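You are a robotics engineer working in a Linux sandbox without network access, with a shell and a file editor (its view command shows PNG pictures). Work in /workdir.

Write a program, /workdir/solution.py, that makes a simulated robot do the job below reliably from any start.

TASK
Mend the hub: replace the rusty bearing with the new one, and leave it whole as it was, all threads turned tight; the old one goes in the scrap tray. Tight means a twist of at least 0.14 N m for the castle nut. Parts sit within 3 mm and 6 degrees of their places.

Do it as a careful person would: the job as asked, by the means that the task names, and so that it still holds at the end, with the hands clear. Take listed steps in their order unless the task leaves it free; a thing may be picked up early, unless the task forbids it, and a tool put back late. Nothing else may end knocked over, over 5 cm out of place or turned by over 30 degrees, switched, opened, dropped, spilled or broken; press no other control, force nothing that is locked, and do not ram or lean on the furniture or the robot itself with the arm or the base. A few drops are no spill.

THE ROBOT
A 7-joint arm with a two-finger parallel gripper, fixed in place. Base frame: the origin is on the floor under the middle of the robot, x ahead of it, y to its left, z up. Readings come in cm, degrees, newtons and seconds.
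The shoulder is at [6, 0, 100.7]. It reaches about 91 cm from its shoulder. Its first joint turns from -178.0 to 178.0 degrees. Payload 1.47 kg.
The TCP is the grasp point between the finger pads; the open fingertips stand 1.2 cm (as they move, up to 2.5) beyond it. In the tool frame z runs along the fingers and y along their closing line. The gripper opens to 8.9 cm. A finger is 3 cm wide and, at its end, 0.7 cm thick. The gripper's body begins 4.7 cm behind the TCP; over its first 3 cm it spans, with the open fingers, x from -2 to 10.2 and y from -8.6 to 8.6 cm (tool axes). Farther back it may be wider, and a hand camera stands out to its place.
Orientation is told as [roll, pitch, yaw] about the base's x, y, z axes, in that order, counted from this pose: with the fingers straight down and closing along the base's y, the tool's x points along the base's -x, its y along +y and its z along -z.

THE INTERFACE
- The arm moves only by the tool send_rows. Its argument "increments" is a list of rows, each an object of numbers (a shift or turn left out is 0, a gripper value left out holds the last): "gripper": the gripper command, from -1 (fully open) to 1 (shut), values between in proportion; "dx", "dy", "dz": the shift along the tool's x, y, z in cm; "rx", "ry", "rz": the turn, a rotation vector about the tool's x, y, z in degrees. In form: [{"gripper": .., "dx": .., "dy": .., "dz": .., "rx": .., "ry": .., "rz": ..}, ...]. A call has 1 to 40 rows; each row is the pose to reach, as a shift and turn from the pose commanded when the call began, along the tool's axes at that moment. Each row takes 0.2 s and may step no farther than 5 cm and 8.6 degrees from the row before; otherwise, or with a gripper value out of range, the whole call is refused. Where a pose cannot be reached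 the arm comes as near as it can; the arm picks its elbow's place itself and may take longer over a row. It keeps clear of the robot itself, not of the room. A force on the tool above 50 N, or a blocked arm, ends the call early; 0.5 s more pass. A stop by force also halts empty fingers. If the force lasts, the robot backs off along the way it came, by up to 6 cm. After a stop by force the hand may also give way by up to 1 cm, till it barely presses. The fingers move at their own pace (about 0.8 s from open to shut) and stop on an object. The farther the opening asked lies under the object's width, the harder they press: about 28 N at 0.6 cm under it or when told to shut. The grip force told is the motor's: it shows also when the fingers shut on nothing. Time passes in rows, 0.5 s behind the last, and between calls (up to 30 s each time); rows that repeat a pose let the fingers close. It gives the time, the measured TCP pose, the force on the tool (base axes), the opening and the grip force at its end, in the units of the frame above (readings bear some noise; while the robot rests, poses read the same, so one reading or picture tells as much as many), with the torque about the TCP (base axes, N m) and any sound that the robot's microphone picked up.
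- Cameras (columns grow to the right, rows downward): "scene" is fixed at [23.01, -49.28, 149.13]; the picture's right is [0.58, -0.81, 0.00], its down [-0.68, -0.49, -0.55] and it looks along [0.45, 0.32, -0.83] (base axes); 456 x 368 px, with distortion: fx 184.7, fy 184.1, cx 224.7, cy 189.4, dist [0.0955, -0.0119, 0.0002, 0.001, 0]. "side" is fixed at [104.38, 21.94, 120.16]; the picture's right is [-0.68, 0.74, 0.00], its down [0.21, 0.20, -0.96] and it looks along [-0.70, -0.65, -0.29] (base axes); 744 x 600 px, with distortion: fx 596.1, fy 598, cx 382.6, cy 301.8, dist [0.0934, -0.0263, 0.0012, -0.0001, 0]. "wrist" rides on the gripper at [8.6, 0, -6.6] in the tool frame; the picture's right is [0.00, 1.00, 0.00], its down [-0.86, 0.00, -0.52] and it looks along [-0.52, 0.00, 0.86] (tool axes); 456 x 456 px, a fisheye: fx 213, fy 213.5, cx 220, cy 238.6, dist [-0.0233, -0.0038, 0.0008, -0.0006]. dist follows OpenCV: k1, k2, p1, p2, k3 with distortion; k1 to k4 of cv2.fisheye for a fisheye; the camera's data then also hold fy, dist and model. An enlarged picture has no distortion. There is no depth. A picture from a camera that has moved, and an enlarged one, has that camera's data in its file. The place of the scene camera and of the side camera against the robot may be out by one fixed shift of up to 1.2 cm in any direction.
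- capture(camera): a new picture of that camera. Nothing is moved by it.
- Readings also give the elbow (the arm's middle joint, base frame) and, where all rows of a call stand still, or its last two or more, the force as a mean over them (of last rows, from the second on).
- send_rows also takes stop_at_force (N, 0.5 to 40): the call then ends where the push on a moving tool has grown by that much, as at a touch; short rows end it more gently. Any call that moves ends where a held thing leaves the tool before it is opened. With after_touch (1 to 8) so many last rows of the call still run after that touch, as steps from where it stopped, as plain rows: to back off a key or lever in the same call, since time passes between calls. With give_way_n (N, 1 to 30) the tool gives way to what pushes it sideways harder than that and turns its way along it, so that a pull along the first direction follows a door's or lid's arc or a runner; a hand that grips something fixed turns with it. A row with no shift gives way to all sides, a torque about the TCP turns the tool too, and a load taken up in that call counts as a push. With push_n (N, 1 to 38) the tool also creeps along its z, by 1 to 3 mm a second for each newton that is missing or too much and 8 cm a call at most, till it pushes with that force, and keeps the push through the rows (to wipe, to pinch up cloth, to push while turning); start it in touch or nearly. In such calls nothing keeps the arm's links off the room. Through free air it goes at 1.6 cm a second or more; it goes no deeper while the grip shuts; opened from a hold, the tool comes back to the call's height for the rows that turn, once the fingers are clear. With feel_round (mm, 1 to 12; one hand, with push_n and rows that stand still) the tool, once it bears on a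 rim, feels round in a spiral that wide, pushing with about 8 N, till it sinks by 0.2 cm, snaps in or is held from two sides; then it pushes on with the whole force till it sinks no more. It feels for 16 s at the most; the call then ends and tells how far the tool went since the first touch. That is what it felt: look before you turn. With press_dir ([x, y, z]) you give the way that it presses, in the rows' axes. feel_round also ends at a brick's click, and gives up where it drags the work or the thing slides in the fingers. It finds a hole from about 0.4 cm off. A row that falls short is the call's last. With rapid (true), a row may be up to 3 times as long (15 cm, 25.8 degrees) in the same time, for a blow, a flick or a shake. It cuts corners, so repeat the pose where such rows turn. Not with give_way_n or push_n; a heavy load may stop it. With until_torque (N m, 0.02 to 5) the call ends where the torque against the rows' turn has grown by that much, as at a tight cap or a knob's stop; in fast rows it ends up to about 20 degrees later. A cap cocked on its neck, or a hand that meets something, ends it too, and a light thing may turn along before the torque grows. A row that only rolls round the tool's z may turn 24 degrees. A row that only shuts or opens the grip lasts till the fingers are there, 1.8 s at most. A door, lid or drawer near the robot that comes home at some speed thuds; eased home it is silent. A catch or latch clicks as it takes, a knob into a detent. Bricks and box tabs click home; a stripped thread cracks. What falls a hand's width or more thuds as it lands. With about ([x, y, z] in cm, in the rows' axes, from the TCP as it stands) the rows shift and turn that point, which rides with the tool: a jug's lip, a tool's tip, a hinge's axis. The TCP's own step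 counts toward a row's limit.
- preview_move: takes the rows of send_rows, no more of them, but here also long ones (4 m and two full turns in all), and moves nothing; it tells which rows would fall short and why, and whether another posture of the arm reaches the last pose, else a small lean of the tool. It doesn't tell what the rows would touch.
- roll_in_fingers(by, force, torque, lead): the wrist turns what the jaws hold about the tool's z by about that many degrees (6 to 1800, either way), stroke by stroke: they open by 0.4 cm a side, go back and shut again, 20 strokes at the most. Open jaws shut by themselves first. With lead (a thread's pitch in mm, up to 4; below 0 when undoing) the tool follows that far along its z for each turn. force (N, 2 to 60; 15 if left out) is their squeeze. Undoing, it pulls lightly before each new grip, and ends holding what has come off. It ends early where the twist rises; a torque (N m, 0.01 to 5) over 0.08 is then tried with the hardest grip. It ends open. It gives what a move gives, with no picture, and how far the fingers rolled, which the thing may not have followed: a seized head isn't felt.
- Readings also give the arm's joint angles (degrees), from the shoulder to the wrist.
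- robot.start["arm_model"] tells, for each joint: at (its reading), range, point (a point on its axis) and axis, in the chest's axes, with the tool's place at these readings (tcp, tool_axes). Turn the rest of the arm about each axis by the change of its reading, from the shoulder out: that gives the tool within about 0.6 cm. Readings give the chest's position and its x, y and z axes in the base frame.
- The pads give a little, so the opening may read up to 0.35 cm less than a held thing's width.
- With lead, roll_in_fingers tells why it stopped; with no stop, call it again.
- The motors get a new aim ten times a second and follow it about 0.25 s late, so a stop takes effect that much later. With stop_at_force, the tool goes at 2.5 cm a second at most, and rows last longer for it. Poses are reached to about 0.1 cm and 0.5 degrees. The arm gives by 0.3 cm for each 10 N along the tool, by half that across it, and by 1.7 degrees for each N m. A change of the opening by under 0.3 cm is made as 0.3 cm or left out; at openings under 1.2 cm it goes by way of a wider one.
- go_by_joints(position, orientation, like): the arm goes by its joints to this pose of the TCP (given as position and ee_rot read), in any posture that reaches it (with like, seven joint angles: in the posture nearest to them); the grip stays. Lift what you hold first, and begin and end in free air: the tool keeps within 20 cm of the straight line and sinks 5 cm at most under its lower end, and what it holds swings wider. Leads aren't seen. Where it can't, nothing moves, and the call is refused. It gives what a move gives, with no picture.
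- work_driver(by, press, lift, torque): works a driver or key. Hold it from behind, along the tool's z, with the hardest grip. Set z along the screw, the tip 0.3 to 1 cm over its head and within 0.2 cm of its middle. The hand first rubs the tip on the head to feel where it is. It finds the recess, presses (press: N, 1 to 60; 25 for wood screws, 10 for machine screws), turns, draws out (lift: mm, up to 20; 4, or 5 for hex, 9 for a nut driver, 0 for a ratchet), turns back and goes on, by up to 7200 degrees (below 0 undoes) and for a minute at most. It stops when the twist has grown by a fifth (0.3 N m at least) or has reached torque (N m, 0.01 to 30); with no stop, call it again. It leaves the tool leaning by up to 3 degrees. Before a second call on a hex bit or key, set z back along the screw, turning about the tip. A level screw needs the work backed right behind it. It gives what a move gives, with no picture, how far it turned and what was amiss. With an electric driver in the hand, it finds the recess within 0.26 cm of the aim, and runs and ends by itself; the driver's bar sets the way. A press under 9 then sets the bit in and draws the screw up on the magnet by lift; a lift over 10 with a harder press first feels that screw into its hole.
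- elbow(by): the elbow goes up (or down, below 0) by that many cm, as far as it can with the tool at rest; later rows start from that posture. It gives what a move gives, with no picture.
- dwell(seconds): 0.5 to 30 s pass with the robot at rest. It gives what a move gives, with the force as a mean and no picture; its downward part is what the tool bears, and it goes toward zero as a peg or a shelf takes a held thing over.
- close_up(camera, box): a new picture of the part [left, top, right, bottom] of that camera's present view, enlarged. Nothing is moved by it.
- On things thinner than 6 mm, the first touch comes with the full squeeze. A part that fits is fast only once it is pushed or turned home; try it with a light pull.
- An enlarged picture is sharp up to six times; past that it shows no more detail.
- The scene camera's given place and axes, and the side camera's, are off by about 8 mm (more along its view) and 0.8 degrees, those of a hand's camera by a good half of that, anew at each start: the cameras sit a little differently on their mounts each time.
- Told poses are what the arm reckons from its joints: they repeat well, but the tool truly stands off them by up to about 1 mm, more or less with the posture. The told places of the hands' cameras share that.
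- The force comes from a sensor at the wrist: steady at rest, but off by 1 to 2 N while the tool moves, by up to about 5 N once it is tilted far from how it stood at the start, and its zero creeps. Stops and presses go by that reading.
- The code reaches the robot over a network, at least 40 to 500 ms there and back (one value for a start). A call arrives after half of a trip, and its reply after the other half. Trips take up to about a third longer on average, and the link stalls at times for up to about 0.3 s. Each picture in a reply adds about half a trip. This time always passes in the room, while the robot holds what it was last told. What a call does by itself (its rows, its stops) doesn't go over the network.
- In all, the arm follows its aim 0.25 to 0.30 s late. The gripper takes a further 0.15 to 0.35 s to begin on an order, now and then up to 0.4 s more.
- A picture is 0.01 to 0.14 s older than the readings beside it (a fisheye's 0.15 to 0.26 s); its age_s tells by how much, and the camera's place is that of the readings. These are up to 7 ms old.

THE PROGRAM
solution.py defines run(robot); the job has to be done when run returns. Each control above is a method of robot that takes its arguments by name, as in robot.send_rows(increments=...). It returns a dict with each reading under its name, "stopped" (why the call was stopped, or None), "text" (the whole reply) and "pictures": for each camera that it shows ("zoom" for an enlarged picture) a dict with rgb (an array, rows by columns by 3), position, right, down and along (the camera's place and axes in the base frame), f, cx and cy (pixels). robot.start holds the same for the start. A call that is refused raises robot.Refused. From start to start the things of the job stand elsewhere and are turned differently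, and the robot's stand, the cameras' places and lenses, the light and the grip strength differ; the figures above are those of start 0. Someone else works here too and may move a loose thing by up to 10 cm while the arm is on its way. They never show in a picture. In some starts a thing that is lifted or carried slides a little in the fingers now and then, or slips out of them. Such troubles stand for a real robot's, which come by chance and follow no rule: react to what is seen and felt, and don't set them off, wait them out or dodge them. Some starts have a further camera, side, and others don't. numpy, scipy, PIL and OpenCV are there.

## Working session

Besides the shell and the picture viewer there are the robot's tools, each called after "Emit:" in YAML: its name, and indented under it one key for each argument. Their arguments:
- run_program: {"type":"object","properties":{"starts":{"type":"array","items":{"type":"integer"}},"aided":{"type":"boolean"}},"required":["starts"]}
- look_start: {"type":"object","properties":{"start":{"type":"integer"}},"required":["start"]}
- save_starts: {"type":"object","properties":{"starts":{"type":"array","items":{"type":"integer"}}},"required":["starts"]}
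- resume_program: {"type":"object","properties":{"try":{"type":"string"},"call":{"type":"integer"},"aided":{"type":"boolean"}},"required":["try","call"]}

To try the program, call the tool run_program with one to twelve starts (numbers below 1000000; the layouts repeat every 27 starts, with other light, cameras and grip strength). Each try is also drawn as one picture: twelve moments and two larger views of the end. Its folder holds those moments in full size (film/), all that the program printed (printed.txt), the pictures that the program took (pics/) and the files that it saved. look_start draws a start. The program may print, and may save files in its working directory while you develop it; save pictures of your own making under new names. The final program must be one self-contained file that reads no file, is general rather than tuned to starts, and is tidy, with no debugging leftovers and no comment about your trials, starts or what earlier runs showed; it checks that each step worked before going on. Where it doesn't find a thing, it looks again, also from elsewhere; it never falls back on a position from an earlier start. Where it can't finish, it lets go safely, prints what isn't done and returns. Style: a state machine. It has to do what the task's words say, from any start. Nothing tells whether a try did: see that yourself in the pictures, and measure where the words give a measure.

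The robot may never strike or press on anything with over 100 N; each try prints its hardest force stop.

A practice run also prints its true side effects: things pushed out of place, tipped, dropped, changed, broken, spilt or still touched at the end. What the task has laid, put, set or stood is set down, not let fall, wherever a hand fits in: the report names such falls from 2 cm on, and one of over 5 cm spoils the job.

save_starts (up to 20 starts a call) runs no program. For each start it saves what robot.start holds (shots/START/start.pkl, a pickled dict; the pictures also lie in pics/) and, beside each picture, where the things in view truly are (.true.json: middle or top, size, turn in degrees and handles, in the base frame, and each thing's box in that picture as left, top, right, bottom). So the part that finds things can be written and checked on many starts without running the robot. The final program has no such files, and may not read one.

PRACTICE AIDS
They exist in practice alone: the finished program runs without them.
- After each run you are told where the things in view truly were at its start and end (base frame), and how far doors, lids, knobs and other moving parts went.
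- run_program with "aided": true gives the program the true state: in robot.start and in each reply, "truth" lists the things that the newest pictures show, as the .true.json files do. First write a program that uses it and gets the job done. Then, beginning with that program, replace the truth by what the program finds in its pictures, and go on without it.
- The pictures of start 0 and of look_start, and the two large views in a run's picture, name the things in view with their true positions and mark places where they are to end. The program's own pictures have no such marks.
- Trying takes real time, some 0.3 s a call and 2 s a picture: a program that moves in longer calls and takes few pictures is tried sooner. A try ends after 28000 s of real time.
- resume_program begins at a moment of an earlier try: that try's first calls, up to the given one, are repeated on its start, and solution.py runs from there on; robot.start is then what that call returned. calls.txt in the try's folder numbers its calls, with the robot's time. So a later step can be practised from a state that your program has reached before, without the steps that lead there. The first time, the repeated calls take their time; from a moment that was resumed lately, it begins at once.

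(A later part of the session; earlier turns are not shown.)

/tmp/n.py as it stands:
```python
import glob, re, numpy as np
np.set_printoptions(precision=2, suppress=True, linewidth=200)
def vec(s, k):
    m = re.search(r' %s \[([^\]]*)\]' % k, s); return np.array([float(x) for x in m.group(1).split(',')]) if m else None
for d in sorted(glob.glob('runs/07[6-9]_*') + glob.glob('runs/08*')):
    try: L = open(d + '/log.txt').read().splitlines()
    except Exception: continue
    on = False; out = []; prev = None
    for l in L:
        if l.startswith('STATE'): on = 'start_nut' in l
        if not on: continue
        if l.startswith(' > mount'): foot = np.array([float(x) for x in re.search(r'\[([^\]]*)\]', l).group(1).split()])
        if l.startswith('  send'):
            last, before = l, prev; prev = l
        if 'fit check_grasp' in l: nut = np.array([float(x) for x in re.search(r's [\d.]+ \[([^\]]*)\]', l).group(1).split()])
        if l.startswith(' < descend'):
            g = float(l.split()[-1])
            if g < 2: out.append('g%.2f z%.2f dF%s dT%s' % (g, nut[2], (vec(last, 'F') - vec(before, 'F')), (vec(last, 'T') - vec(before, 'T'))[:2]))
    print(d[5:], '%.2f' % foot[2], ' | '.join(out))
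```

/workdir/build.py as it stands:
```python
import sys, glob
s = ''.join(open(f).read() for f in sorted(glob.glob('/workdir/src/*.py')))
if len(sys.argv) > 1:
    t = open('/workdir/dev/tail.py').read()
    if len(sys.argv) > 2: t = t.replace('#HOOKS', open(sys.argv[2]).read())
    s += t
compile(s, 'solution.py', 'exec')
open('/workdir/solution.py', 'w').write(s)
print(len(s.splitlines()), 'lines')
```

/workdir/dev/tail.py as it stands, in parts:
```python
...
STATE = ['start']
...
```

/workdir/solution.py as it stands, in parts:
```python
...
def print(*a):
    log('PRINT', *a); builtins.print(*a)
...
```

Emit:
run_program:
  starts: [195,196,197,198,199,200,201,202,203,204,205,206]

```text
start 195: the program ran to its end; ended at 1178 s after 478 calls; force stops 0; side effects: none; picture: runs/084_start195/film.png
truly, at the start (base frame, cm): new bearing middle [65.6, 17.2, 74.8], turned -65.0 degrees; flanged hub body middle [63.0, 30.0, 80.6], turned -90.0 degrees; dust cap middle [63.0, 30.0, 85.5], turned -90.0 degrees; scrap top [58.9, 5.8, 74.4], turned 85.0 degrees; finned cylinder middle [37.0, 20.0, 77.3], turned 0.0 degrees; copper head gasket middle [41.0, 54.0, 74.1], turned -80.0 degrees
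truly, at the end (base frame, cm): new bearing middle [63.1, 30.0, 78.2], turned -49.0 degrees; flanged hub body middle [63.1, 30.0, 80.6], turned -90.0 degrees; dust cap middle [63.1, 30.0, 85.5], turned -90.0 degrees; rusty bearing middle [58.9, 5.9, 75.2], turned -88.0 degrees; scrap top [58.9, 5.8, 74.4], turned 85.0 degrees; finned cylinder middle [37.0, 20.0, 77.3], turned 0.0 degrees; copper head gasket middle [41.0, 54.0, 74.1], turned -80.0 degrees
The hub is mended.

start 196: the program ran to its end; ended at 1105 s after 488 calls; force stops 0; side effects: none; picture: runs/084_start196/film.png
truly, at the start (base frame, cm): new bearing middle [37.9, -49.6, 74.8], turned 101.0 degrees; flanged hub body middle [65.8, -30.4, 80.6], turned -135.0 degrees; dust cap middle [65.8, -30.4, 85.5], turned -135.0 degrees; scrap top [55.1, -49.4, 74.4], turned -135.0 degrees; finned cylinder middle [40.3, -19.1, 77.3], turned -45.0 degrees
truly, at the end (base frame, cm): new bearing middle [65.8, -30.4, 78.2], turned 101.0 degrees; flanged hub body middle [65.9, -30.4, 80.6], turned -135.0 degrees; dust cap middle [65.9, -30.4, 85.5], turned -135.0 degrees; rusty bearing middle [55.2, -49.4, 75.2], turned -133.0 degrees; scrap top [55.1, -49.4, 74.4], turned -135.0 degrees; finned cylinder middle [40.3, -19.1, 77.3], turned -45.0 degrees; copper head gasket middle [67.2, 2.2, 74.1], turned -125.0 degrees
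The hub is mended.

start 197: the program ran to its end; ended at 990 s after 487 calls; force stops 0; side effects: none; picture: runs/084_start197/film.png
truly, at the start (base frame, cm): new bearing middle [48.8, 1.0, 74.8], turned 144.0 degrees; flanged hub body middle [63.0, 20.0, 80.6], turned -90.0 degrees; dust cap middle [63.0, 20.0, 85.5], turned -90.0 degrees; scrap top [64.8, -10.7, 74.4], turned -63.0 degrees; copper head gasket middle [41.0, 44.0, 74.1], turned -80.0 degrees; finned cylinder middle [37.0, 10.0, 77.3], turned 0.0 degrees
truly, at the end (base frame, cm): new bearing middle [63.0, 20.0, 78.2], turned 84.0 degrees; flanged hub body middle [63.0, 19.9, 80.6], turned -90.0 degrees; dust cap middle [63.0, 19.9, 85.5], turned -89.0 degrees; rusty bearing middle [64.6, -10.5, 75.2], turned -59.0 degrees; scrap top [64.8, -10.7, 74.4], turned -63.0 degrees; finned cylinder middle [37.0, 10.0, 77.3], turned 0.0 degrees; copper head gasket middle [41.0, 44.0, 74.1], turned -80.0 degrees
The hub is mended.

start 198: the program ran to its end; ended at 956 s after 473 calls; force stops 0; side effects: none; picture: runs/084_start198/film.png
truly, at the start (base frame, cm): new bearing middle [48.9, -0.3, 74.8], turned 79.0 degrees; flanged hub body middle [63.0, 10.0, 80.6], turned -90.0 degrees; dust cap middle [63.0, 10.0, 85.5], turned -90.0 degrees; scrap top [59.7, -12.0, 74.4], turned 163.0 degrees; finned cylinder middle [37.0, 0.0, 77.3], turned 0.0 degrees; copper head gasket middle [41.0, 34.0, 74.1], turned -80.0 degrees
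truly, at the end (base frame, cm): new bearing middle [63.1, 10.0, 78.2], turned -161.0 degrees; flanged hub body middle [63.0, 10.0, 80.6], turned -90.0 degrees; dust cap middle [63.0, 10.0, 85.5], turned -90.0 degrees; rusty bearing middle [59.7, -12.0, 75.2], turned -179.0 degrees; scrap top [59.7, -12.0, 74.4], turned 163.0 degrees; finned cylinder middle [37.0, 0.0, 77.3], turned 0.0 degrees; copper head gasket middle [41.0, 34.0, 74.1], turned -80.0 degrees
The hub is mended.

start 199: the program ran to its end; ended at 1028 s after 484 calls; force stops 0; side effects: none; picture: runs/084_start199/film.png
truly, at the start (base frame, cm): new bearing middle [43.8, -31.6, 74.8], turned -38.0 degrees; flanged hub body middle [65.8, -30.4, 80.6], turned -135.0 degrees; dust cap middle [65.8, -30.4, 85.5], turned -135.0 degrees; scrap top [55.3, -42.9, 74.4], turned -148.0 degrees
truly, at the end (base frame, cm): new bearing middle [65.8, -30.4, 78.2], turned -128.0 degrees; flanged hub body middle [65.8, -30.3, 80.6], turned -135.0 degrees; dust cap middle [65.8, -30.3, 85.5], turned -135.0 degrees; rusty bearing middle [55.4, -42.9, 75.2], turned -134.0 degrees; scrap top [55.3, -42.9, 74.4], turned -148.0 degrees; finned cylinder middle [40.3, -19.1, 77.3], turned -45.0 degrees; copper head gasket middle [67.2, 2.2, 74.1], turned -125.0 degrees
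The hub is mended.

start 200: the program ran to its end; ended at 1236 s after 498 calls; force stops 0; side effects: none; picture: runs/084_start200/film.png
truly, at the start (base frame, cm): new bearing middle [12.4, -65.1, 74.8], turned -44.0 degrees; flanged hub body middle [25.0, -63.0, 80.6], turned -180.0 degrees; dust cap middle [25.0, -63.0, 85.5], turned -180.0 degrees; scrap top [-0.4, -55.1, 74.4], turned -15.0 degrees; finned cylinder middle [15.0, -37.0, 77.3], turned -90.0 degrees; scrap tray middle [-0.4, -55.1, 75.5], turned -15.0 degrees
truly, at the end (base frame, cm): new bearing middle [25.0, -63.0, 78.2], turned -44.0 degrees; flanged hub body middle [25.0, -63.0, 80.6], turned -180.0 degrees; dust cap middle [25.0, -63.0, 85.5], turned 180.0 degrees; rusty bearing middle [-0.4, -54.9, 75.2], turned -176.0 degrees; scrap top [-0.4, -55.1, 74.4], turned -15.0 degrees; finned cylinder middle [15.0, -37.0, 77.3], turned -90.0 degrees; copper head gasket middle [49.1, -41.0, 74.1], turned -170.0 degrees
The hub is mended.

start 201: the program ran to its end; ended at 1011 s after 482 calls; force stops 0; side effects: none; picture: runs/084_start201/film.png
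truly, at the start (base frame, cm): new bearing middle [53.7, 5.4, 74.8], turned 170.0 degrees; flanged hub body middle [63.0, 20.0, 80.6], turned -90.0 degrees; dust cap middle [63.0, 20.0, 85.5], turned -90.0 degrees; scrap top [68.5, 4.4, 74.4], turned 59.0 degrees; copper head gasket middle [41.0, 44.0, 74.1], turned -80.0 degrees; finned cylinder middle [37.0, 10.0, 77.3], turned 0.0 degrees
truly, at the end (base frame, cm): new bearing middle [63.0, 20.0, 78.2], turned 108.0 degrees; flanged hub body middle [63.1, 20.0, 80.6], turned -90.0 degrees; dust cap middle [63.1, 20.0, 85.5], turned -89.0 degrees; rusty bearing middle [68.4, 4.5, 75.2], turned -120.0 degrees; scrap top [68.5, 4.4, 74.4], turned 59.0 degrees; finned cylinder middle [37.0, 10.0, 77.3], turned 0.0 degrees; copper head gasket middle [41.0, 44.0, 74.1], turned -80.0 degrees
The hub is mended.

start 202: the program ran to its end; ended at 1141 s after 528 calls; force stops 0; side effects: none; picture: runs/084_start202/film.png
truly, at the start (base frame, cm): new bearing middle [39.8, -40.1, 74.8], turned 76.0 degrees; flanged hub body middle [58.7, -37.5, 80.6], turned -135.0 degrees; dust cap middle [58.7, -37.5, 85.5], turned -135.0 degrees; scrap top [48.5, -49.2, 74.4], turned 116.0 degrees; finned cylinder middle [33.2, -26.2, 77.3], turned -45.0 degrees; copper head gasket middle [60.1, -4.9, 74.1], turned -125.0 degrees; scrap tray middle [48.5, -49.2, 75.5], turned 116.0 degrees
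truly, at the end (base frame, cm): new bearing middle [58.7, -37.5, 78.2], turned 76.0 degrees; flanged hub body middle [58.8, -37.6, 80.6], turned -135.0 degrees; dust cap middle [58.8, -37.6, 85.5], turned -136.0 degrees; rusty bearing middle [48.6, -49.2, 75.2], turned -75.0 degrees; scrap top [48.5, -49.2, 74.4], turned 116.0 degrees; finned cylinder middle [33.2, -26.2, 77.3], turned -45.0 degrees; copper head gasket middle [60.1, -4.9, 74.1], turned -125.0 degrees
The hub is mended.

start 203: the program ran to its end; ended at 1105 s after 486 calls; force stops 0; side effects: none; picture: runs/084_start203/film.png
truly, at the start (base frame, cm): new bearing middle [56.6, -21.2, 74.8], turned 90.0 degrees; flanged hub body middle [69.3, -26.9, 80.6], turned -135.0 degrees; dust cap middle [69.3, -26.9, 85.5], turned -135.0 degrees; scrap top [47.7, -42.9, 74.4], turned -140.0 degrees; finned cylinder middle [43.8, -15.6, 77.3], turned -45.0 degrees
truly, at the end (base frame, cm): new bearing middle [69.3, -26.9, 78.2], turned -178.0 degrees; flanged hub body middle [69.3, -26.9, 80.6], turned -133.0 degrees; dust cap middle [69.3, -26.9, 85.5], turned -128.0 degrees; rusty bearing middle [47.8, -43.0, 75.2], turned -134.0 degrees; scrap top [47.7, -42.9, 74.4], turned -140.0 degrees; finned cylinder middle [43.8, -15.6, 77.3], turned -45.0 degrees; copper head gasket middle [70.7, 5.7, 74.1], turned -125.0 degrees
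The hub is mended.

start 204: the program ran to its end; ended at 1094 s after 479 calls; force stops 0; side effects: none; picture: runs/084_start204/film.png
truly, at the start (base frame, cm): new bearing middle [59.4, 11.4, 74.8], turned -65.0 degrees; flanged hub body middle [68.0, 25.0, 80.6], turned -90.0 degrees; dust cap middle [68.0, 25.0, 85.5], turned -90.0 degrees; scrap top [67.2, -3.3, 74.4], turned -42.0 degrees
truly, at the end (base frame, cm): new bearing middle [68.0, 25.0, 78.2], turned -126.0 degrees; flanged hub body middle [68.1, 25.0, 80.6], turned -91.0 degrees; dust cap middle [68.1, 25.0, 85.5], turned -90.0 degrees; rusty bearing middle [67.3, -3.1, 75.2], turned -29.0 degrees; scrap top [67.2, -3.3, 74.4], turned -42.0 degrees; finned cylinder middle [42.0, 15.0, 77.3], turned 0.0 degrees; copper head gasket middle [46.0, 49.0, 74.1], turned -80.0 degrees
The hub is mended.

start 205: the program ran to its end; ended at 1132 s after 478 calls; force stops 0; side effects: none; picture: runs/084_start205/film.png
truly, at the start (base frame, cm): new bearing middle [50.1, -47.4, 74.8], turned 62.0 degrees; flanged hub body middle [62.2, -41.0, 80.6], turned -135.0 degrees; dust cap middle [62.2, -41.0, 85.5], turned -135.0 degrees; scrap top [31.0, -52.5, 74.4], turned 135.0 degrees; finned cylinder middle [36.8, -29.7, 77.3], turned -45.0 degrees; scrap tray middle [31.0, -52.5, 75.5], turned 135.0 degrees
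truly, at the end (base frame, cm): new bearing middle [62.3, -41.1, 78.2], turned 122.0 degrees; flanged hub body middle [62.3, -41.0, 80.6], turned -136.0 degrees; dust cap middle [62.3, -41.0, 85.5], turned -136.0 degrees; rusty bearing middle [30.9, -52.3, 75.2], turned -134.0 degrees; scrap top [31.0, -52.5, 74.4], turned 135.0 degrees; finned cylinder middle [36.8, -29.7, 77.3], turned -45.0 degrees; copper head gasket middle [63.7, -8.4, 74.1], turned -125.0 degrees
The hub is mended.

start 206: the program ran to its end; ended at 1024 s after 493 calls; force stops 0; side effects: none; picture: runs/084_start206/film.png
truly, at the start (base frame, cm): new bearing middle [45.9, -41.7, 74.8], turned 106.0 degrees; flanged hub body middle [65.8, -30.4, 80.6], turned -135.0 degrees; dust cap middle [65.8, -30.4, 85.5], turned -135.0 degrees; scrap top [58.8, -47.3, 74.4], turned -127.0 degrees; finned cylinder middle [40.3, -19.1, 77.3], turned -45.0 degrees
truly, at the end (base frame, cm): new bearing middle [65.8, -30.4, 78.2], turned 107.0 degrees; flanged hub body middle [65.9, -30.4, 80.6], turned -136.0 degrees; dust cap middle [65.9, -30.4, 85.5], turned -135.0 degrees; rusty bearing middle [58.9, -47.3, 75.2], turned -125.0 degrees; scrap top [58.8, -47.3, 74.4], turned -127.0 degrees; finned cylinder middle [40.3, -19.1, 77.3], turned -45.0 degrees; copper head gasket middle [67.2, 2.2, 74.1], turned -125.0 degrees
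The hub is mended.
```

```bash
cd /workdir; python /tmp/n.py | grep "^084"; grep -h "went since" runs/084_*/log.txt | cut -c1-330; grep -h "roll" runs/084_*/log.txt | grep -o "stopped:.*" | cut -c1-140 | sort | uniq -c; for d in runs/084_*; do echo -n "$d "; grep -c "^STATE" $d/log.txt; done; grep -h "press_cap_on" -A70 runs/084_start203/log.txt | grep -v "fit check" | cut -c1-220 | head -60
```

```text
084_start195 74.06 g-0.20 z86.26 dF[-0.7  0.2  0.4] dT[-0.01  0.  ]
084_start196 74.07 g0.34 z86.83 dF[-0.9  0.1  0.3] dT[0.03 0.03]
084_start197 73.96 g-0.03 z86.19 dF[0.4 0.2 0.3] dT[-0.03  0.02]
084_start198 73.90 g0.08 z86.25 dF[ 1.1 -0.5 -0.4] dT[0.05 0.  ]
084_start199 74.03 g0.31 z86.74 dF[-0.6  0.   0.7] dT[0.01 0.  ]
084_start200 73.93 g-0.06 z86.15 dF[0.3 0.1 1.5] dT[-0.03 -0.05]
084_start201 74.02 g-0.11 z86.23 dF[-0.1 -0.2  0.3] dT[ 0.   -0.01]
084_start202 74.04 g0.39 z86.80 dF[-0.8  0.2 -0.6] dT[0.03 0.02]
084_start203 74.04 g-0.06 z86.22 dF[ 0.7 -0.3  0.7] dT[0.   0.07]
084_start204 74.02 g-0.13 z86.24 dF[0.5 0.1 0.6] dT[ 0.03 -0.02]
084_start205 73.96 g-0.17 z86.18 dF[ 0.4 -0.3  0.1] dT[0.02 0.03]
084_start206 74.09 g-0.10 z86.27 dF[ 0.4 -0.3  0.8] dT[0.   0.05]
  send 2  t: 817.5 p [65.92,-30.43,89.21] r [0.6,-0.7,135.5] F [0.1,0.0,1.2] mF [-0.75,0.29,7.11] T [-0.09,0.06,-0.02] w 2.39 ff 27.3 j [-37.3,48.2,18.8,60.3,-14.8,74.4,24.3] the tool went since the first touch: [-0.05,-0.01,-0.5] stopped in row 2: it sank and bears again,or is held from two sides; the commanded pose is now the 
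  send 2  t: 696.9 p [62.89,10.04,89.04] r [-0.3,0.7,-179.8] F [1.3,-0.9,0.7] mF [0.13,-2.25,7.35] T [0.12,0.0,-0.02] w 2.41 ff 27.5 j [33.3,26.6,-27.7,97.8,14.4,58.3,0.5] the tool went since the first touch: [-0.03,-0.01,-0.03] stopped in row 2: it sank and bears again,or is held from two sides; the commanded pose is now the me
  send 2  t: 761.6 p [65.74,-30.45,89.04] r [-0.7,1.2,135.2] F [13.4,0.1,3.6] mF [-0.81,-0.26,6.83] T [-0.06,-0.1,-0.03] w 2.39 ff 21.1 j [-37.3,44.8,16.7,66.5,-12.2,68.9,23.7] the tool went since the first touch: [-0.04,0.01,-0.1]  miss [-0.15  0.03 -0.62]
  send 2  t: 854.7 p [58.71,-37.39,89.19] r [0.2,-0.1,135.1] F [-0.4,-0.1,0.7] mF [-1.92,1.07,4.49] T [0.02,-0.07,0.0] w 2.4 ff 28.3 j [-30.5,39.3,-7.1,73.9,4.7,67.3,7.0] the tool went since the first touch: [-0.05,0.04,-0.5] stopped in row 2: it sank and bears again,or is held from two sides; the commanded pose is now the measu
     12 stopped: it has come off its thread and is still held 
     12 stopped: the twist at the wrist rose to the torque asked for 
runs/084_start195 14
runs/084_start196 14
runs/084_start197 14
runs/084_start198 14
runs/084_start199 14
runs/084_start200 14
runs/084_start201 14
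runs/084_start202 14
runs/084_start203 14
runs/084_start204 14
runs/084_start205 14
runs/084_start206 14
STATE press_cap_on t 1012.5
 > see_axis t 1012.5
  send 5  t: 1014.9 p [63.1,-20.79,92.01] r [-0.2,-0.1,134.9] F [-0.1,0.1,0.1] T [-0.03,-0.01,0.01] w 3.95 ff 0.2 j [-15.0,29.1,-6.5,85.5,3.7,65.6,22.8]  miss [-0.04  0.02 -0.03]
    fit best spindle s 0.534 [ 69.23 -26.89  74.04] moved [ 0. -0.  0.] tilt 0 yaw 0  #84
   foot [ 69.23 -26.89  74.04] heading -44.97687617772413 mount [ 0.58  0.07 -0.68 -0.28  0.19 -0.37]
    fit best hub s 0.475 [ 69.25 -26.87  77.38] moved [ 0.02  0.02 -0.05] tilt 0 yaw -45  #85
 > pick dust cap 0.0 t 1016.2
 > straddle dust cap 0.0 t 1016.2
 > choose_way dust cap 0.0 t 1016.2
 < choose_way Way(heading=np.float64(-44.97687617772413), tilt=0.0, spare=1.6)
  send 6  t: 1019.9 p [62.95,-6.87,92.03] r [-0.2,-0.1,134.9] F [0.2,0.5,-0.1] T [-0.08,0.02,0.01] w 7.05 ff 0.1 j [-4.0,22.0,-3.5,95.9,1.7,62.0,37.0]  miss [ 0.06  0.05 -0.01]
  send 17 7 t: 1024.1 p [62.94,-6.89,84.32] r [-0.2,-0.1,134.9] F [-0.1,0.1,-0.2] T [-0.03,-0.01,0.0] w 7.05 ff 0.0 j [-4.0,27.4,-3.4,101.2,2.3,51.4,36.6]  miss [0.05 0.03 0.01]
    fit fit_turned cap s 0.358 [62.89 -6.92 74.04] moved [-0.01  0.    0.  ] tilt 0 yaw 0  #86
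  send 2  t: 1027.2 p [62.94,-6.89,84.33] r [-0.2,-0.1,134.9] F [-0.1,0.1,-0.2] T [-0.03,-0.02,0.01] w 7.05 ff 0.1 j [-4.0,27.4,-3.4,101.2,2.3,51.4,36.6]  miss [0.05 0.03 0.02]
  send 4  t: 1028.8 p [62.83,-6.96,84.32] r [0.2,0.1,134.9] F [-0.1,0.2,-0.3] mF [-0.1,0.23,-0.31] T [-0.05,-0.01,0.01] w 7.05 ff 0.0 j [-3.7,27.3,-3.6,101.4,1.8,51.4,37.0]  miss [-0.06 -0.04  0.01]
  send 4  t: 1030.4 p [62.86,-6.88,84.33] r [0.2,0.1,134.9] F [-0.2,0.2,-0.3] mF [-0.14,0.11,-0.31] T [-0.04,-0.03,0.01] w 7.05 ff 0.1 j [-3.7,27.4,-3.6,101.3,1.8,51.5,37.1]  miss [-0.03  0.04  0.02]
  send 14 4 t: 1034.0 p [62.95,-6.9,78.28] r [0.2,0.1,134.9] F [-0.2,0.3,-0.2] T [-0.06,-0.03,0.01] w 7.05 ff 0.0 j [-3.8,33.3,-3.4,102.8,2.3,43.9,36.8]  miss [ 0.06  0.02 -0.03]
  send 8 3 t: 1036.5 p [62.95,-6.9,77.27] r [0.2,0.1,134.9] F [0.1,0.3,0.0] T [-0.05,0.02,0.01] w 7.05 ff 0.1 j [-3.8,34.5,-3.4,103.0,2.4,42.7,36.7]  miss [ 0.06  0.02 -0.04]
  send 4  t: 1038.1 p [62.85,-6.86,77.27] r [-0.2,-0.1,135.4] F [0.1,0.2,-0.1] mF [0.08,0.22,-0.27] T [-0.03,0.01,0.01] w 7.05 ff 0.0 j [-4.3,34.2,-3.0,103.4,2.8,42.4,35.8]  miss [-0.04  0.06 -0.04]
  send 4  t: 1039.7 p [62.91,-7.01,77.35] r [-0.2,-0.1,134.9] F [0.1,0.1,-0.4] mF [0.1,0.08,-0.4] T [-0.02,0.01,0.01] w 7.05 ff 0.1 j [-4.3,34.2,-3.1,103.2,2.9,42.6,36.1]  miss [ 0.02 -0.09  0.04]
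  send 4  t: 1041.3 p [62.85,-6.86,77.38] r [0.2,0.1,134.9] F [0.0,0.4,-0.3] mF [-0.09,0.38,-0.31] T [-0.07,0.0,0.01] w 7.05 ff 0.1 j [-3.8,34.2,-3.4,103.2,2.4,42.7,36.7]  miss [-0.04  0.06  0.07]
  send 3  t: 1043.4 p [62.86,-6.86,77.26] r [0.2,0.1,134.9] F [-0.1,0.4,-0.2] mF [0.03,0.36,-0.11] T [-0.06,-0.02,0.0] w 5.47 ff 21.4 j [-3.8,34.3,-3.4,103.2,2.5,42.6,36.7]  miss [-0.03  0.06 -0.05]
 > lift t 1043.4
  send 5  t: 1045.2 p [62.83,-6.85,82.36] r [0.2,0.1,134.9] F [0.1,0.2,-0.7] T [-0.05,0.01,0.0] w 5.47 ff 20.9 j [-3.5,29.1,-3.8,102.2,2.1,48.9,36.9]  miss [-0.06  0.07 -0.02]
 > mount [ 69.25 -26.87  77.38] 9.3 t 1046.6
 > descend [ 69.25 -26.87  83.34] -44.97687617772413 <generator object Hands.mount_stages at 0x7f0f8250ace0> (-12.0, 58.0) t 1046.6
  send 23  t: 1052.9 p [69.22,-26.75,91.93] r [0.2,0.1,134.8] F [0.2,0.2,-0.7] T [-0.04,0.03,0.01] w 5.43 ff 20.5 j [-20.0,50.6,-6.1,50.1,4.6,79.5,20.5]  miss [-0.05  0.1   0.09]
  send 7 3.0 t: 1055.1 p [69.23,-26.74,91.05] r [0.3,0.1,134.9] F [0.3,0.4,-0.5] T [-0.07,0.04,0.01] w 5.43 ff 20.3 j [-19.9,50.6,-6.1,51.5,4.6,78.0,20.4]  miss [-0.04  0.11  0.06]
  send 2  t: 1058.2 p [69.24,-26.74,91.05] r [0.3,0.1,134.9] F [0.1,0.3,-0.5] T [-0.06,0.02,0.01] w 5.43 ff 20.1 j [-19.9,50.6,-6.1,51.5,4.6,78.0,20.4]  miss [-0.03  0.1   0.04]
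  send 4  t: 1059.9 p [69.29,-26.88,91.04] r [-0.2,-0.1,135.4] F [0.0,0.3,-0.7] mF [0.11,0.44,-0.68] T [-0.06,0.0,0.01] w 5.43 ff 20.0 j [-20.3,51.1,-5.8,50.7,4.9,78.4,19.7]  miss [ 0.02 -0.04  0.03]
  send 4  t: 1061.5 p [69.29,-26.83,91.0] r [0.2,0.1,134.7] F [0.1,0.0,-0.7] mF [0.09,0.11,-0.71] T [-0.02,0.01,0.01] w 5.43 ff 20.1 j [-19.9,51.0,-6.2,50.9,4.6,78.2,20.6]  miss [ 0.02  0.01 -0.01]
  send 5 4.0 t: 1063.3 p [69.26,-26.81,89.2] r [0.2,0.1,134.7] F [-0.3,0.3,-0.6] T [-0.05,-0.04,0.01] w 5.43 ff 20.2 j [-19.8,50.9,-6.2,54.0,4.7,75.3,20.5]  miss [-0.01  0.03 -0.01]
  send 10 3.0 t: 1066.2 p [69.29,-26.79,87.99] r [0.2,0.1,134.7] F [0.0,0.2,-0.7] T [-0.05,0.0,0.01] w 5.43 ff 20.7 j [-19.7,51.1,-6.1,55.6,4.7,73.5,20.5]  miss [ 0.02  0.05 -0.02]
  send 2  t: 1069.3 p [69.29,-26.79,88.0] r [0.2,0.1,134.7] F [0.1,0.0,-0.8] T [-0.02,0.02,0.01] w 5.43 ff 19.9 j [-19.7,51.1,-6.1,55.6,4.7,73.5,20.5]  miss [0.   0.03 0.03]
  send 2 4.0 t: 1070.5 p [69.27,-26.8,87.88] r [0.2,0.1,134.7] F [0.0,0.1,-0.9] T [-0.03,-0.01,0.01] w 5.43 ff 20.3 j [-19.7,51.2,-6.1,55.7,4.7,73.3,20.5]  miss [-0.02  0.02  0.01]
  send 15 3.0 t: 1073.4 p [69.31,-26.82,86.75] r [0.2,0.1,134.7] F [0.0,0.3,0.5] T [-0.08,0.02,0.01] w 5.43 ff 20.5 j [-19.6,51.6,-6.1,56.9,4.8,71.7,20.4] stopped in row 10: TOUCH 
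 < descend 0.05910869538473662
  send 22 25.0 t: 1081.4 p [69.43,-27.02,85.75] r [-0.2,0.8,134.7] F [-1.5,-1.0,11.4] T [-0.08,0.08,-0.07] w 5.43 ff 16.9 j [-19.7,51.7,-6.1,58.6,5.0,69.1,20.1] heard: snap miss [ 0.12 -0.2   1.  ]
 > release t 1081.4
  send 3  t: 1083.9 p [69.43,-27.03,85.75] r [-0.2,0.8,134.7] F [0.0,0.6,-0.2] mF [0.2,0.32,0.02] T [-0.09,0.0,0.01] w 6.84 ff 0.0 j [-19.7,51.6,-6.1,58.8,5.0,69.1,20.1]  miss [ 0.12 -0.21  1.  ]
  send 7  t: 1086.1 p [69.25,-26.8,91.73] r [0.1,0.2,134.7] F [-0.2,0.1,-0.2] T [-0.03,-0.04,0.0] w 6.84 ff 0.1 j [-20.0,50.6,-6.2,50.5,4.8,78.9,20.5]  miss [-0.06  0.02 -0.02]
 > look_from_above dust cap Pose[ 69.23 -26.89  83.34] t 1086.1
  send 2  t: 1087.6 p [69.17,-27.64,92.01] r [0.1,0.2,135.2] F [0.4,0.4,-0.3] T [-0.08,0.05,0.0] w 6.88 ff 0.1 j [-20.8,51.7,-6.1,48.0,4.8,80.3,19.4]  miss [-0.02  0.03 -0.03]
    fit fit_turned cap s 0.460 [ 69.26 -26.92  83.29] moved [ 0.03 -0.03 -0.05] tilt 0 yaw 0  #91
STATE finish t 1089.0
 > look_from_above rusty bearing Pose[ 47.75 -43.04  74.44] t 1089.0
  send 11  t: 1092.8 p [49.16,-44.46,91.97] r [0.1,0.2,135.2] F [0.1,0.5,-0.4] T [-0.09,0.01,0.01] w 6.84 ff 0.0 j [-37.8,31.8,-10.7,81.7,6.1,66.9,-4.5]  miss [-0.   -0.01 -0.07]
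    fit fit_turned brg s 0.445 [ 47.71 -43.08  74.44] moved [-0.04 -0.05  0.  ] tilt 0 yaw 0  #92
STATE scrap_old_bearing t 1094.2
  send 3  t: 1096.4 p [46.38,-41.54,92.01] r [0.1,0.2,135.2] F [0.0,0.4,-0.5] T [-0.07,-0.02,0.0] w 6.88 ff 0.1 j [-36.3,23.4,-11.3,94.5,5.0,62.4,-4.2]  miss [-0.01  0.01 -0.03]
 > see_tray [1] t 1097.7
 < see_tray True
   tray [ 47.73 -42.95  74.04] 40.601295471191406 None
 > go_home t 1097.7
  send 2  t: 1099.4 p [46.38,-41.55,91.99] r [0.1,0.2,135.2] F [-0.1,0.4,-0.5] mF [-0.1,0.31,-0.59] T [-0.07,-0.01,0.01] w 6.84 ff 0.0 j [-36.3,23.5,-11.3,94.4,5.0,62.5,-4.2]  miss [-0.01 -0.   -0.05]
```

```bash
cd /workdir; python build.py; awk 'length>120{print FILENAME": "FNR}' solution.py; grep -n -i "truth\|trial\|debug\|pickle\|open(\|todo\|start [0-9]" solution.py; python - <<'EOF'
import ast, re
s = open('/workdir/solution.py').read(); t = ast.parse(s)
names = set()
for n in ast.walk(t):
    if isinstance(n, (ast.FunctionDef, ast.ClassDef)): names.add(n.name)
    if isinstance(n, ast.Name) and isinstance(n.ctx, ast.Store): names.add(n.id)
    if isinstance(n, ast.Attribute) and isinstance(n.ctx, ast.Store): names.add(n.attr)
    if isinstance(n, ast.arg): names.add(n.arg)
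    if isinstance(n, ast.alias): names.add(n.asname or n.name)
print('used once:', [n for n in sorted(names) if len(re.findall(r'\b%s\b' % n, s)) < 2])
EOF
python -m pyflakes solution.py 2>&1 | head; grep -n "#" solution.py | grep -v "^[0-9]*:# ---\|# -- " | cut -c1-170; cp solution.py dev/solution_v4.py; rm -rf dev/src_v4; cp -r src dev/src_v4
```

```text
1964 lines
used once: []
python3.13: No module named pyflakes
245:RIDERS = Shape([(0.85, 5.8), (1.97, 5.8), (1.97, 8.0), (0.85, 8.0)], rings=(2,))  # what rides in the hub
248:THREAD_PITCH = 1.5  # mm
256:FISHEYE_REACH = 1.02  # radians off the axis within which the wrist camera is used
257:EDGE_CONTRAST = 14.0  # Lab difference at which an edge counts half
520:LEAST_TILT, MOST_TILT = -12.0, 58.0     # of the hand near the bench
521:PINCH_TILT = 6.0                        # the pads' corners get a better hold of a washer than their ends
531:    seat: float             # height of its underside over the bench when it is mounted
532:    width: float            # opening of the fingers that hold it
533:    grip_height: float      # height of the fingertips over its underside; below 0 they feel for what it lies on
534:    least_score: float      # a fit below this is something else
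535:    period: float = 0.0     # it looks the same after this turn; 0 for a round part
536:    phase: float = 0.0      # heading, from its yaw, that suits the fingers
537:    lies: tuple = (0, 25, 50, 68, 83, 90, 97, 114, 135, 158, 180)   # tilts about which it may come to rest
538:    spares: tuple = (1.6, 0.8)      # how much wider than it the fingers may open
539:    makeshift: tuple = (0, 25, 45)  # tilts of the hand that will do to move it elsewhere
540:    touch: float = 3.0      # force that tells that it has been set down
541:    faces: tuple = (1,)     # which ways up it may be laid down
725:USUAL_POSTURES = ([-25, 0, 100, 0, 60, 0], [-25, 0, 130, 0, 60, 0], [0, 0, 100, 0, 60, 0])  # joints 2 to 7
726:NEAREST, FARTHEST = 33.0, 67.0  # distances from the shoulder between which the hand works freely
727:HAND_LENGTH = 24.0              # from the wrist to the TCP
921:ON_AXIS = 1.0           # things this near to one another share an axis
923:# Poses about the hub: (turn, tilt, back, aside, height).
952:        self.first_views = []   # of the bench before anything was moved
953:        self.axis_sightings = collections.defaultdict(list)     # by the tilt of the hand
1176:        else:   # the tip, seen from the same pose, is the better measure of the axis
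1180:            reach *= min(1.0, apart(view.eye, guess.origin) / 6)    # straight from above, height does not show
1261:        if part.thin and self.hub.pose:     # too faint there to show in a wide view
1280:FOOT_TILT = 52.0        # only a slanted hand gets down to the spindle's foot
1281:FAR_TILT = 25.0         # a slanted hand reaches further, too
1282:CLEARANCE = 1.5         # between a carried part and what it passes over
1283:LEAST_OBSTACLE = 3.5    # a carried part clears this height anywhere
1285:SQUEEZE = 0.8           # the opening asked lies this far under the part's width
1286:LIES_STILL = 0.978      # the levelness at which a part that is let go stays in its place
1287:DRAG = 4.5              # how far a part that is hemmed in is drawn
1289:WASHER_STAGES = (8.0, 5.9)  # the hub's heights just before the spindle's tip meets its washers
1300:        self.grasp = None       # the held part's pose in the tool's frame
1302:        self.misses = collections.Counter()     # of each part, since it was last dragged clear
1378:        elif part.thin:     # fingers that do not press on the ground ride over it
1609:        if part.levelness(pose.axes) < LIES_STILL:      # it may fall toward the hand
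1640:        aside = heading_of(crown) if abs(crown[2]) < 0.5 else 0     # left on its side, it is to point the hand's way
1713:        elif part is site.nut:  # it stands only a little higher on the spindle's tip than on the thread
1762:PINCH_ATTEMPTS = 24     # a washer that lies flat gives the pads little hold
1763:NUT_TORQUE = 0.25       # N m; the task asks for at least 0.14
1764:NUT_REST = 12.4         # height at which the nut meets its thread
1796:            except Exception as trouble:    # whatever went wrong, the hand has to get clear
1940:        if apart(cap.pose.origin, site.bench.foot) < HUB.radius:    # an earlier attempt left it on the hub
```

Emit:
run_program:
  starts: [207,208,209,210,211,212,213,214,215,216,217,218]

```text
start 207: the program ran to its end; ended at 1056 s after 483 calls; force stops 0; side effects: none; picture: runs/085_start207/film.png
truly, at the start (base frame, cm): new bearing middle [48.1, -7.6, 74.8], turned -155.0 degrees; flanged hub body middle [63.0, 25.0, 80.6], turned -90.0 degrees; dust cap middle [63.0, 25.0, 85.5], turned -90.0 degrees; scrap top [64.3, 1.1, 74.4], turned -131.0 degrees; finned cylinder middle [37.0, 15.0, 77.3], turned 0.0 degrees; scrap tray middle [64.3, 1.1, 75.5], turned -131.0 degrees
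truly, at the end (base frame, cm): new bearing middle [63.0, 25.0, 78.2], turned -155.0 degrees; flanged hub body middle [63.0, 25.1, 80.6], turned -90.0 degrees; dust cap middle [63.0, 25.1, 85.5], turned -90.0 degrees; rusty bearing middle [64.2, 1.2, 75.2], turned -118.0 degrees; scrap top [64.3, 1.1, 74.4], turned -131.0 degrees; finned cylinder middle [37.0, 15.0, 77.3], turned 0.0 degrees; copper head gasket middle [41.0, 49.0, 74.1], turned -80.0 degrees
The hub is mended.

start 208: the program ran to its end; ended at 1056 s after 468 calls; force stops 0; side effects: none; picture: runs/085_start208/film.png
truly, at the start (base frame, cm): new bearing middle [52.8, 7.1, 74.8], turned 33.0 degrees; flanged hub body middle [63.0, 20.0, 80.6], turned -90.0 degrees; dust cap middle [63.0, 20.0, 85.5], turned -90.0 degrees; scrap top [64.7, -3.6, 74.4], turned -175.0 degrees; finned cylinder middle [37.0, 10.0, 77.3], turned 0.0 degrees; scrap tray middle [64.7, -3.6, 75.5], turned -175.0 degrees
truly, at the end (base frame, cm): new bearing middle [63.0, 20.0, 78.2], turned -56.0 degrees; flanged hub body middle [63.1, 20.0, 80.6], turned -90.0 degrees; dust cap middle [63.1, 20.0, 85.5], turned -90.0 degrees; rusty bearing middle [64.8, -3.5, 75.2], turned 1.0 degrees; scrap top [64.7, -3.6, 74.4], turned -175.0 degrees; finned cylinder middle [37.0, 10.0, 77.3], turned 0.0 degrees; copper head gasket middle [41.0, 44.0, 74.1], turned -80.0 degrees
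The hub is mended.

start 209: the program ran to its end; ended at 1148 s after 492 calls; force stops 0; side effects: none; picture: runs/085_start209/film.png
truly, at the start (base frame, cm): new bearing middle [47.6, -2.3, 74.8], turned 3.0 degrees; flanged hub body middle [63.0, 20.0, 80.6], turned -90.0 degrees; dust cap middle [63.0, 20.0, 85.5], turned -90.0 degrees; scrap top [60.9, 2.3, 74.4], turned 101.0 degrees; copper head gasket middle [41.0, 44.0, 74.1], turned -80.0 degrees
truly, at the end (base frame, cm): new bearing middle [63.1, 20.0, 78.2], turned -26.0 degrees; flanged hub body middle [63.1, 20.0, 80.6], turned -90.0 degrees; dust cap middle [63.1, 20.0, 85.5], turned -90.0 degrees; rusty bearing middle [60.9, 2.3, 75.2], turned -89.0 degrees; scrap top [60.9, 2.3, 74.4], turned 101.0 degrees; finned cylinder middle [37.0, 10.0, 77.3], turned 0.0 degrees; copper head gasket middle [41.0, 44.0, 74.1], turned -80.0 degrees; scrap tray middle [60.9, 2.3, 75.5], turned 101.0 degrees
The hub is mended.

start 210: the program ran to its end; ended at 1244 s after 569 calls; force stops 0; side effects: none; picture: runs/085_start210/film.png
truly, at the start (base frame, cm): new bearing middle [48.9, 3.4, 74.8], turned -52.0 degrees; flanged hub body middle [63.0, 15.0, 80.6], turned -90.0 degrees; dust cap middle [63.0, 15.0, 85.5], turned -90.0 degrees; scrap top [60.7, -10.2, 74.4], turned -4.0 degrees; finned cylinder middle [37.0, 5.0, 77.3], turned 0.0 degrees; scrap tray middle [60.7, -10.2, 75.5], turned -4.0 degrees
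truly, at the end (base frame, cm): new bearing middle [63.0, 15.0, 78.2], turned -159.0 degrees; flanged hub body middle [63.1, 15.1, 80.6], turned -93.0 degrees; dust cap middle [63.1, 15.1, 85.5], turned -50.0 degrees; rusty bearing middle [61.0, -10.2, 75.2], turned 4.0 degrees; scrap top [60.7, -10.2, 74.4], turned -4.0 degrees; finned cylinder middle [37.0, 5.0, 77.3], turned 0.0 degrees; copper head gasket middle [41.0, 39.0, 74.1], turned -80.0 degrees
Trouble with taking the dust cap off: the part slipped out of the fingers
Trouble with putting the castle nut back: the part slipped out of the fingers
The hub is mended.

start 211: the program ran to its end; ended at 1255 s after 479 calls; force stops 0; side effects: none; picture: runs/085_start211/film.png
truly, at the start (base frame, cm): new bearing middle [55.9, -32.7, 74.8], turned 122.0 degrees; flanged hub body middle [69.3, -26.9, 80.6], turned -135.0 degrees; dust cap middle [69.3, -26.9, 85.5], turned -135.0 degrees; scrap top [49.9, -47.3, 74.4], turned -118.0 degrees; finned cylinder middle [43.8, -15.6, 77.3], turned -45.0 degrees
truly, at the end (base frame, cm): new bearing middle [69.3, -26.9, 78.2], turned 91.0 degrees; flanged hub body middle [69.4, -26.9, 80.6], turned -136.0 degrees; dust cap middle [69.4, -26.9, 85.5], turned -135.0 degrees; rusty bearing middle [50.0, -47.3, 75.2], turned -104.0 degrees; scrap top [49.9, -47.3, 74.4], turned -118.0 degrees; finned cylinder middle [43.8, -15.6, 77.3], turned -45.0 degrees; copper head gasket middle [70.7, 5.7, 74.1], turned -125.0 degrees
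The hub is mended.

start 212: the program ran to its end; ended at 1063 s after 475 calls; force stops 0; side effects: none; picture: runs/085_start212/film.png
truly, at the start (base frame, cm): new bearing middle [49.9, -30.4, 74.8], turned 164.0 degrees; flanged hub body middle [58.7, -37.5, 80.6], turned -135.0 degrees; dust cap middle [58.7, -37.5, 85.5], turned -135.0 degrees; scrap top [47.4, -55.3, 74.4], turned 145.0 degrees
truly, at the end (base frame, cm): new bearing middle [58.7, -37.5, 78.2], turned -151.0 degrees; flanged hub body middle [58.6, -37.5, 80.6], turned -135.0 degrees; dust cap middle [58.6, -37.5, 85.5], turned -135.0 degrees; rusty bearing middle [47.3, -55.2, 75.2], turned 165.0 degrees; scrap top [47.4, -55.3, 74.4], turned 145.0 degrees; finned cylinder middle [33.2, -26.2, 77.3], turned -45.0 degrees; copper head gasket middle [60.1, -4.9, 74.1], turned -125.0 degrees
The hub is mended.

start 213: the program ran to its end; ended at 1146 s after 533 calls; force stops 0; side effects: none; picture: runs/085_start213/film.png
truly, at the start (base frame, cm): new bearing middle [51.1, -48.3, 74.8], turned -43.0 degrees; flanged hub body middle [58.7, -37.5, 80.6], turned -135.0 degrees; dust cap middle [58.7, -37.5, 85.5], turned -135.0 degrees; scrap top [35.2, -53.3, 74.4], turned -156.0 degrees; scrap tray middle [35.2, -53.3, 75.5], turned -156.0 degrees
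truly, at the end (base frame, cm): new bearing middle [58.7, -37.5, 78.2], turned -58.0 degrees; flanged hub body middle [58.8, -37.4, 80.6], turned -135.0 degrees; dust cap middle [58.8, -37.4, 85.5], turned -135.0 degrees; rusty bearing middle [35.2, -53.2, 75.2], turned -135.0 degrees; scrap top [35.2, -53.3, 74.4], turned -156.0 degrees; finned cylinder middle [33.2, -26.2, 77.3], turned -45.0 degrees; copper head gasket middle [60.1, -4.9, 74.1], turned -125.0 degrees
The hub is mended.

start 214: the program ran to its end; ended at 1115 s after 490 calls; force stops 0; side effects: none; picture: runs/085_start214/film.png
truly, at the start (base frame, cm): new bearing middle [53.8, -17.4, 74.8], turned -36.0 degrees; flanged hub body middle [65.8, -30.4, 80.6], turned -135.0 degrees; dust cap middle [65.8, -30.4, 85.5], turned -135.0 degrees; scrap top [50.1, -45.8, 74.4], turned -165.0 degrees
truly, at the end (base frame, cm): new bearing middle [65.8, -30.4, 78.2], turned 8.0 degrees; flanged hub body middle [65.8, -30.4, 80.6], turned -136.0 degrees; dust cap middle [65.8, -30.4, 85.5], turned -135.0 degrees; rusty bearing middle [50.2, -45.7, 75.2], turned -165.0 degrees; scrap top [50.1, -45.8, 74.4], turned -165.0 degrees; finned cylinder middle [40.3, -19.1, 77.3], turned -45.0 degrees; copper head gasket middle [67.2, 2.2, 74.1], turned -125.0 degrees
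The hub is mended.

start 215: the program ran to its end; ended at 1205 s after 498 calls; force stops 0; side effects: none; picture: runs/085_start215/film.png
truly, at the start (base frame, cm): new bearing middle [67.7, 5.7, 74.8], turned 29.0 degrees; flanged hub body middle [68.0, 25.0, 80.6], turned -90.0 degrees; dust cap middle [68.0, 25.0, 85.5], turned -90.0 degrees; scrap top [59.3, -7.2, 74.4], turned -93.0 degrees; finned cylinder middle [42.0, 15.0, 77.3], turned 0.0 degrees; copper head gasket middle [46.0, 49.0, 74.1], turned -80.0 degrees
truly, at the end (base frame, cm): new bearing middle [68.1, 25.0, 78.2], turned 58.0 degrees; flanged hub body middle [68.1, 25.1, 80.6], turned -90.0 degrees; dust cap middle [68.1, 25.1, 85.5], turned -90.0 degrees; rusty bearing middle [59.2, -7.3, 75.2], turned -88.0 degrees; scrap top [59.3, -7.2, 74.4], turned -93.0 degrees; finned cylinder middle [42.0, 15.0, 77.3], turned 0.0 degrees; copper head gasket middle [46.0, 49.0, 74.1], turned -80.0 degrees
The hub is mended.

start 216: the program ran to its end; ended at 1117 s after 516 calls; force stops 0; side effects: none; picture: runs/085_start216/film.png
truly, at the start (base frame, cm): new bearing middle [46.5, -39.4, 74.8], turned -29.0 degrees; flanged hub body middle [62.2, -41.0, 80.6], turned -135.0 degrees; dust cap middle [62.2, -41.0, 85.5], turned -135.0 degrees; scrap top [49.9, -55.8, 74.4], turned -151.0 degrees; finned cylinder middle [36.8, -29.7, 77.3], turned -45.0 degrees
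truly, at the end (base frame, cm): new bearing middle [62.2, -41.0, 78.2], turned -44.0 degrees; flanged hub body middle [62.3, -41.0, 80.6], turned -136.0 degrees; dust cap middle [62.3, -41.0, 85.5], turned -136.0 degrees; rusty bearing middle [50.0, -55.8, 75.2], turned -136.0 degrees; scrap top [49.9, -55.8, 74.4], turned -151.0 degrees; finned cylinder middle [36.8, -29.7, 77.3], turned -45.0 degrees; copper head gasket middle [63.7, -8.4, 74.1], turned -125.0 degrees
The hub is mended.

start 217: the program ran to its end; ended at 1098 s after 545 calls; force stops 0; side effects: none; picture: runs/085_start217/film.png
truly, at the start (base frame, cm): new bearing middle [47.9, 24.8, 74.8], turned -8.0 degrees; flanged hub body middle [63.0, 25.0, 80.6], turned -90.0 degrees; dust cap middle [63.0, 25.0, 85.5], turned -90.0 degrees; scrap top [59.1, 4.2, 74.4], turned -163.0 degrees; finned cylinder middle [37.0, 15.0, 77.3], turned 0.0 degrees
truly, at the end (base frame, cm): new bearing middle [63.0, 25.0, 78.2], turned 37.0 degrees; flanged hub body middle [63.0, 24.9, 80.6], turned -90.0 degrees; dust cap middle [63.0, 24.9, 85.5], turned -90.0 degrees; rusty bearing middle [59.1, 4.3, 75.2], turned -148.0 degrees; scrap top [59.1, 4.2, 74.4], turned -163.0 degrees; finned cylinder middle [37.0, 15.0, 77.3], turned 0.0 degrees; copper head gasket middle [41.0, 49.0, 74.1], turned -80.0 degrees; scrap tray middle [59.1, 4.2, 75.5], turned -163.0 degrees
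Trouble with putting the castle nut back: the part slipped out of the fingers
The hub is mended.

start 218: the program ran to its end; ended at 1036 s after 478 calls; force stops 0; side effects: none; picture: runs/085_start218/film.png
truly, at the start (base frame, cm): new bearing middle [56.4, -12.6, 74.8], turned 94.0 degrees; flanged hub body middle [63.0, 5.0, 80.6], turned -90.0 degrees; dust cap middle [63.0, 5.0, 85.5], turned -90.0 degrees; scrap top [68.1, -23.1, 74.4], turned -99.0 degrees; copper head gasket middle [41.0, 29.0, 74.1], turned -80.0 degrees
truly, at the end (base frame, cm): new bearing middle [63.1, 5.0, 78.2], turned 78.0 degrees; flanged hub body middle [63.1, 5.0, 80.6], turned -90.0 degrees; dust cap middle [63.1, 5.0, 85.5], turned -89.0 degrees; rusty bearing middle [68.2, -23.0, 75.2], turned -90.0 degrees; scrap top [68.1, -23.1, 74.4], turned -99.0 degrees; finned cylinder middle [37.0, -5.0, 77.3], turned 0.0 degrees; copper head gasket middle [41.0, 29.0, 74.1], turned -80.0 degrees
The hub is mended.
```

View /workdir/runs/085_start210/film.png

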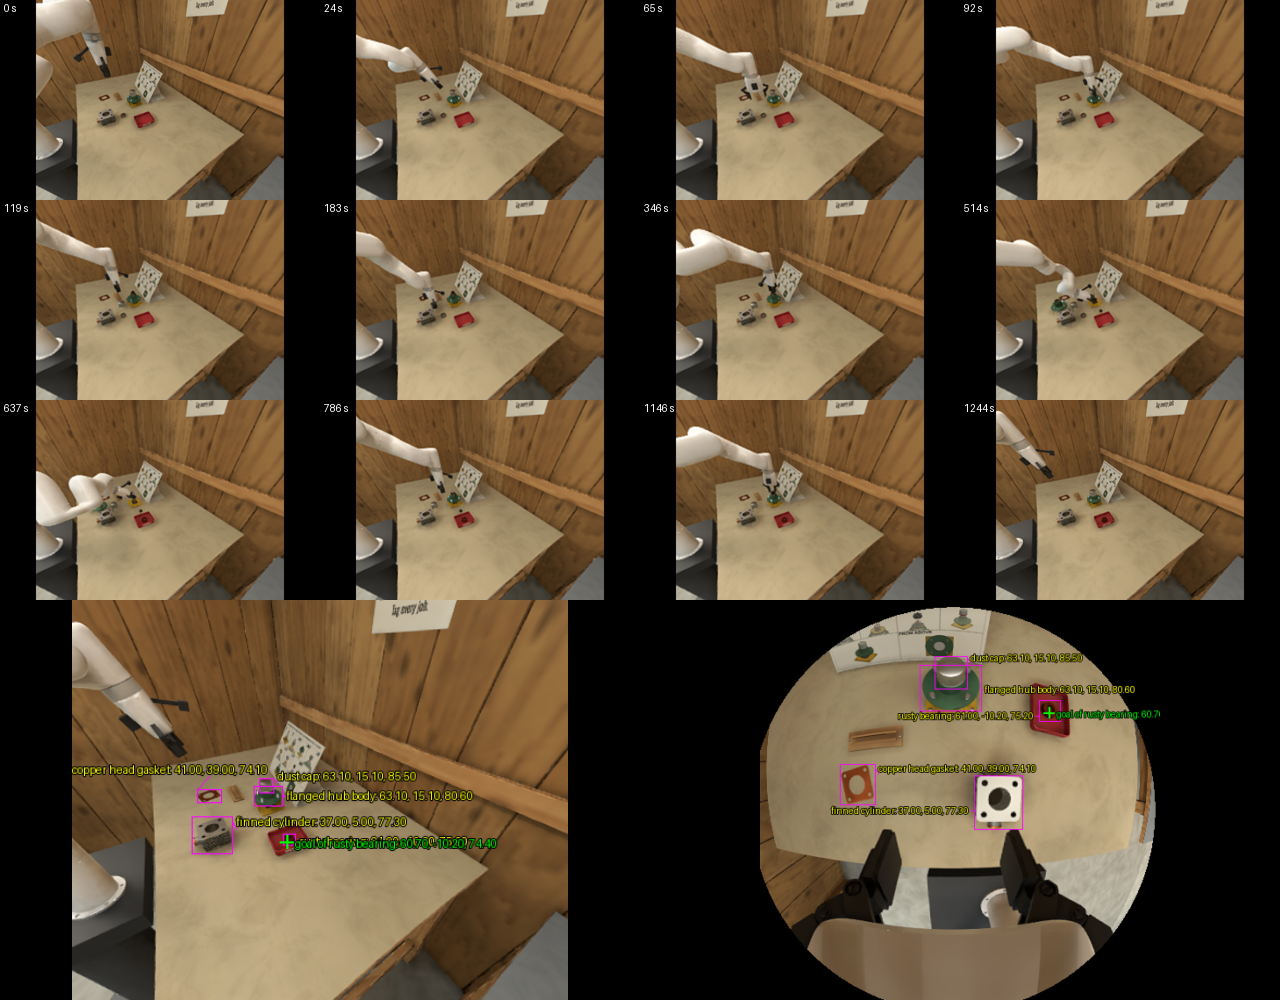

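```bash
cd /workdir; ls runs/085_start210/pics | tail -30 | tr '\n' ' '; grep -n roll_in runs/085_start210/calls.txt; tail -70 runs/085_start210/calls.txt | grep -n "close_up\|capture" | tr '\n' ' '
```

```text
530_zoom.json 530_zoom.png 539_zoom.json 539_zoom.png 542_zoom.json 542_zoom.png 546_zoom.json 546_zoom.png 558_zoom.json 558_zoom.png 561_zoom.json 561_zoom.png 562_zoom.json 562_zoom.png 567_zoom.json 567_zoom.png 577_zoom.json 577_zoom.png 582_zoom.json 582_zoom.png 590_zoom.json 590_zoom.png 599_zoom.json 599_zoom.png 607_zoom.json 607_zoom.png 611_zoom.json 611_zoom.png 615_wrist.json 615_wrist.png 145:145 283.1 s roll_in_fingers
146:146 346.1 s roll_in_fingers
147:147 392.1 s roll_in_fingers
486:486 991.9 s roll_in_fingers
503:503 1078.9 s roll_in_fingers
504:504 1146.5 s roll_in_fingers
1:499 1009.3 s close_up 11:509 1151.4 s close_up 14:512 1157.1 s close_up 15:513 1157.3 s close_up 20:518 1165.2 s close_up 30:528 1182.0 s close_up 35:533 1190.5 s close_up 43:541 1202.0 s close_up 51:549 1212.7 s close_up 59:557 1229.3 s close_up 63:561 1235.1 s close_up 67:565 1238.1 s capture 
```

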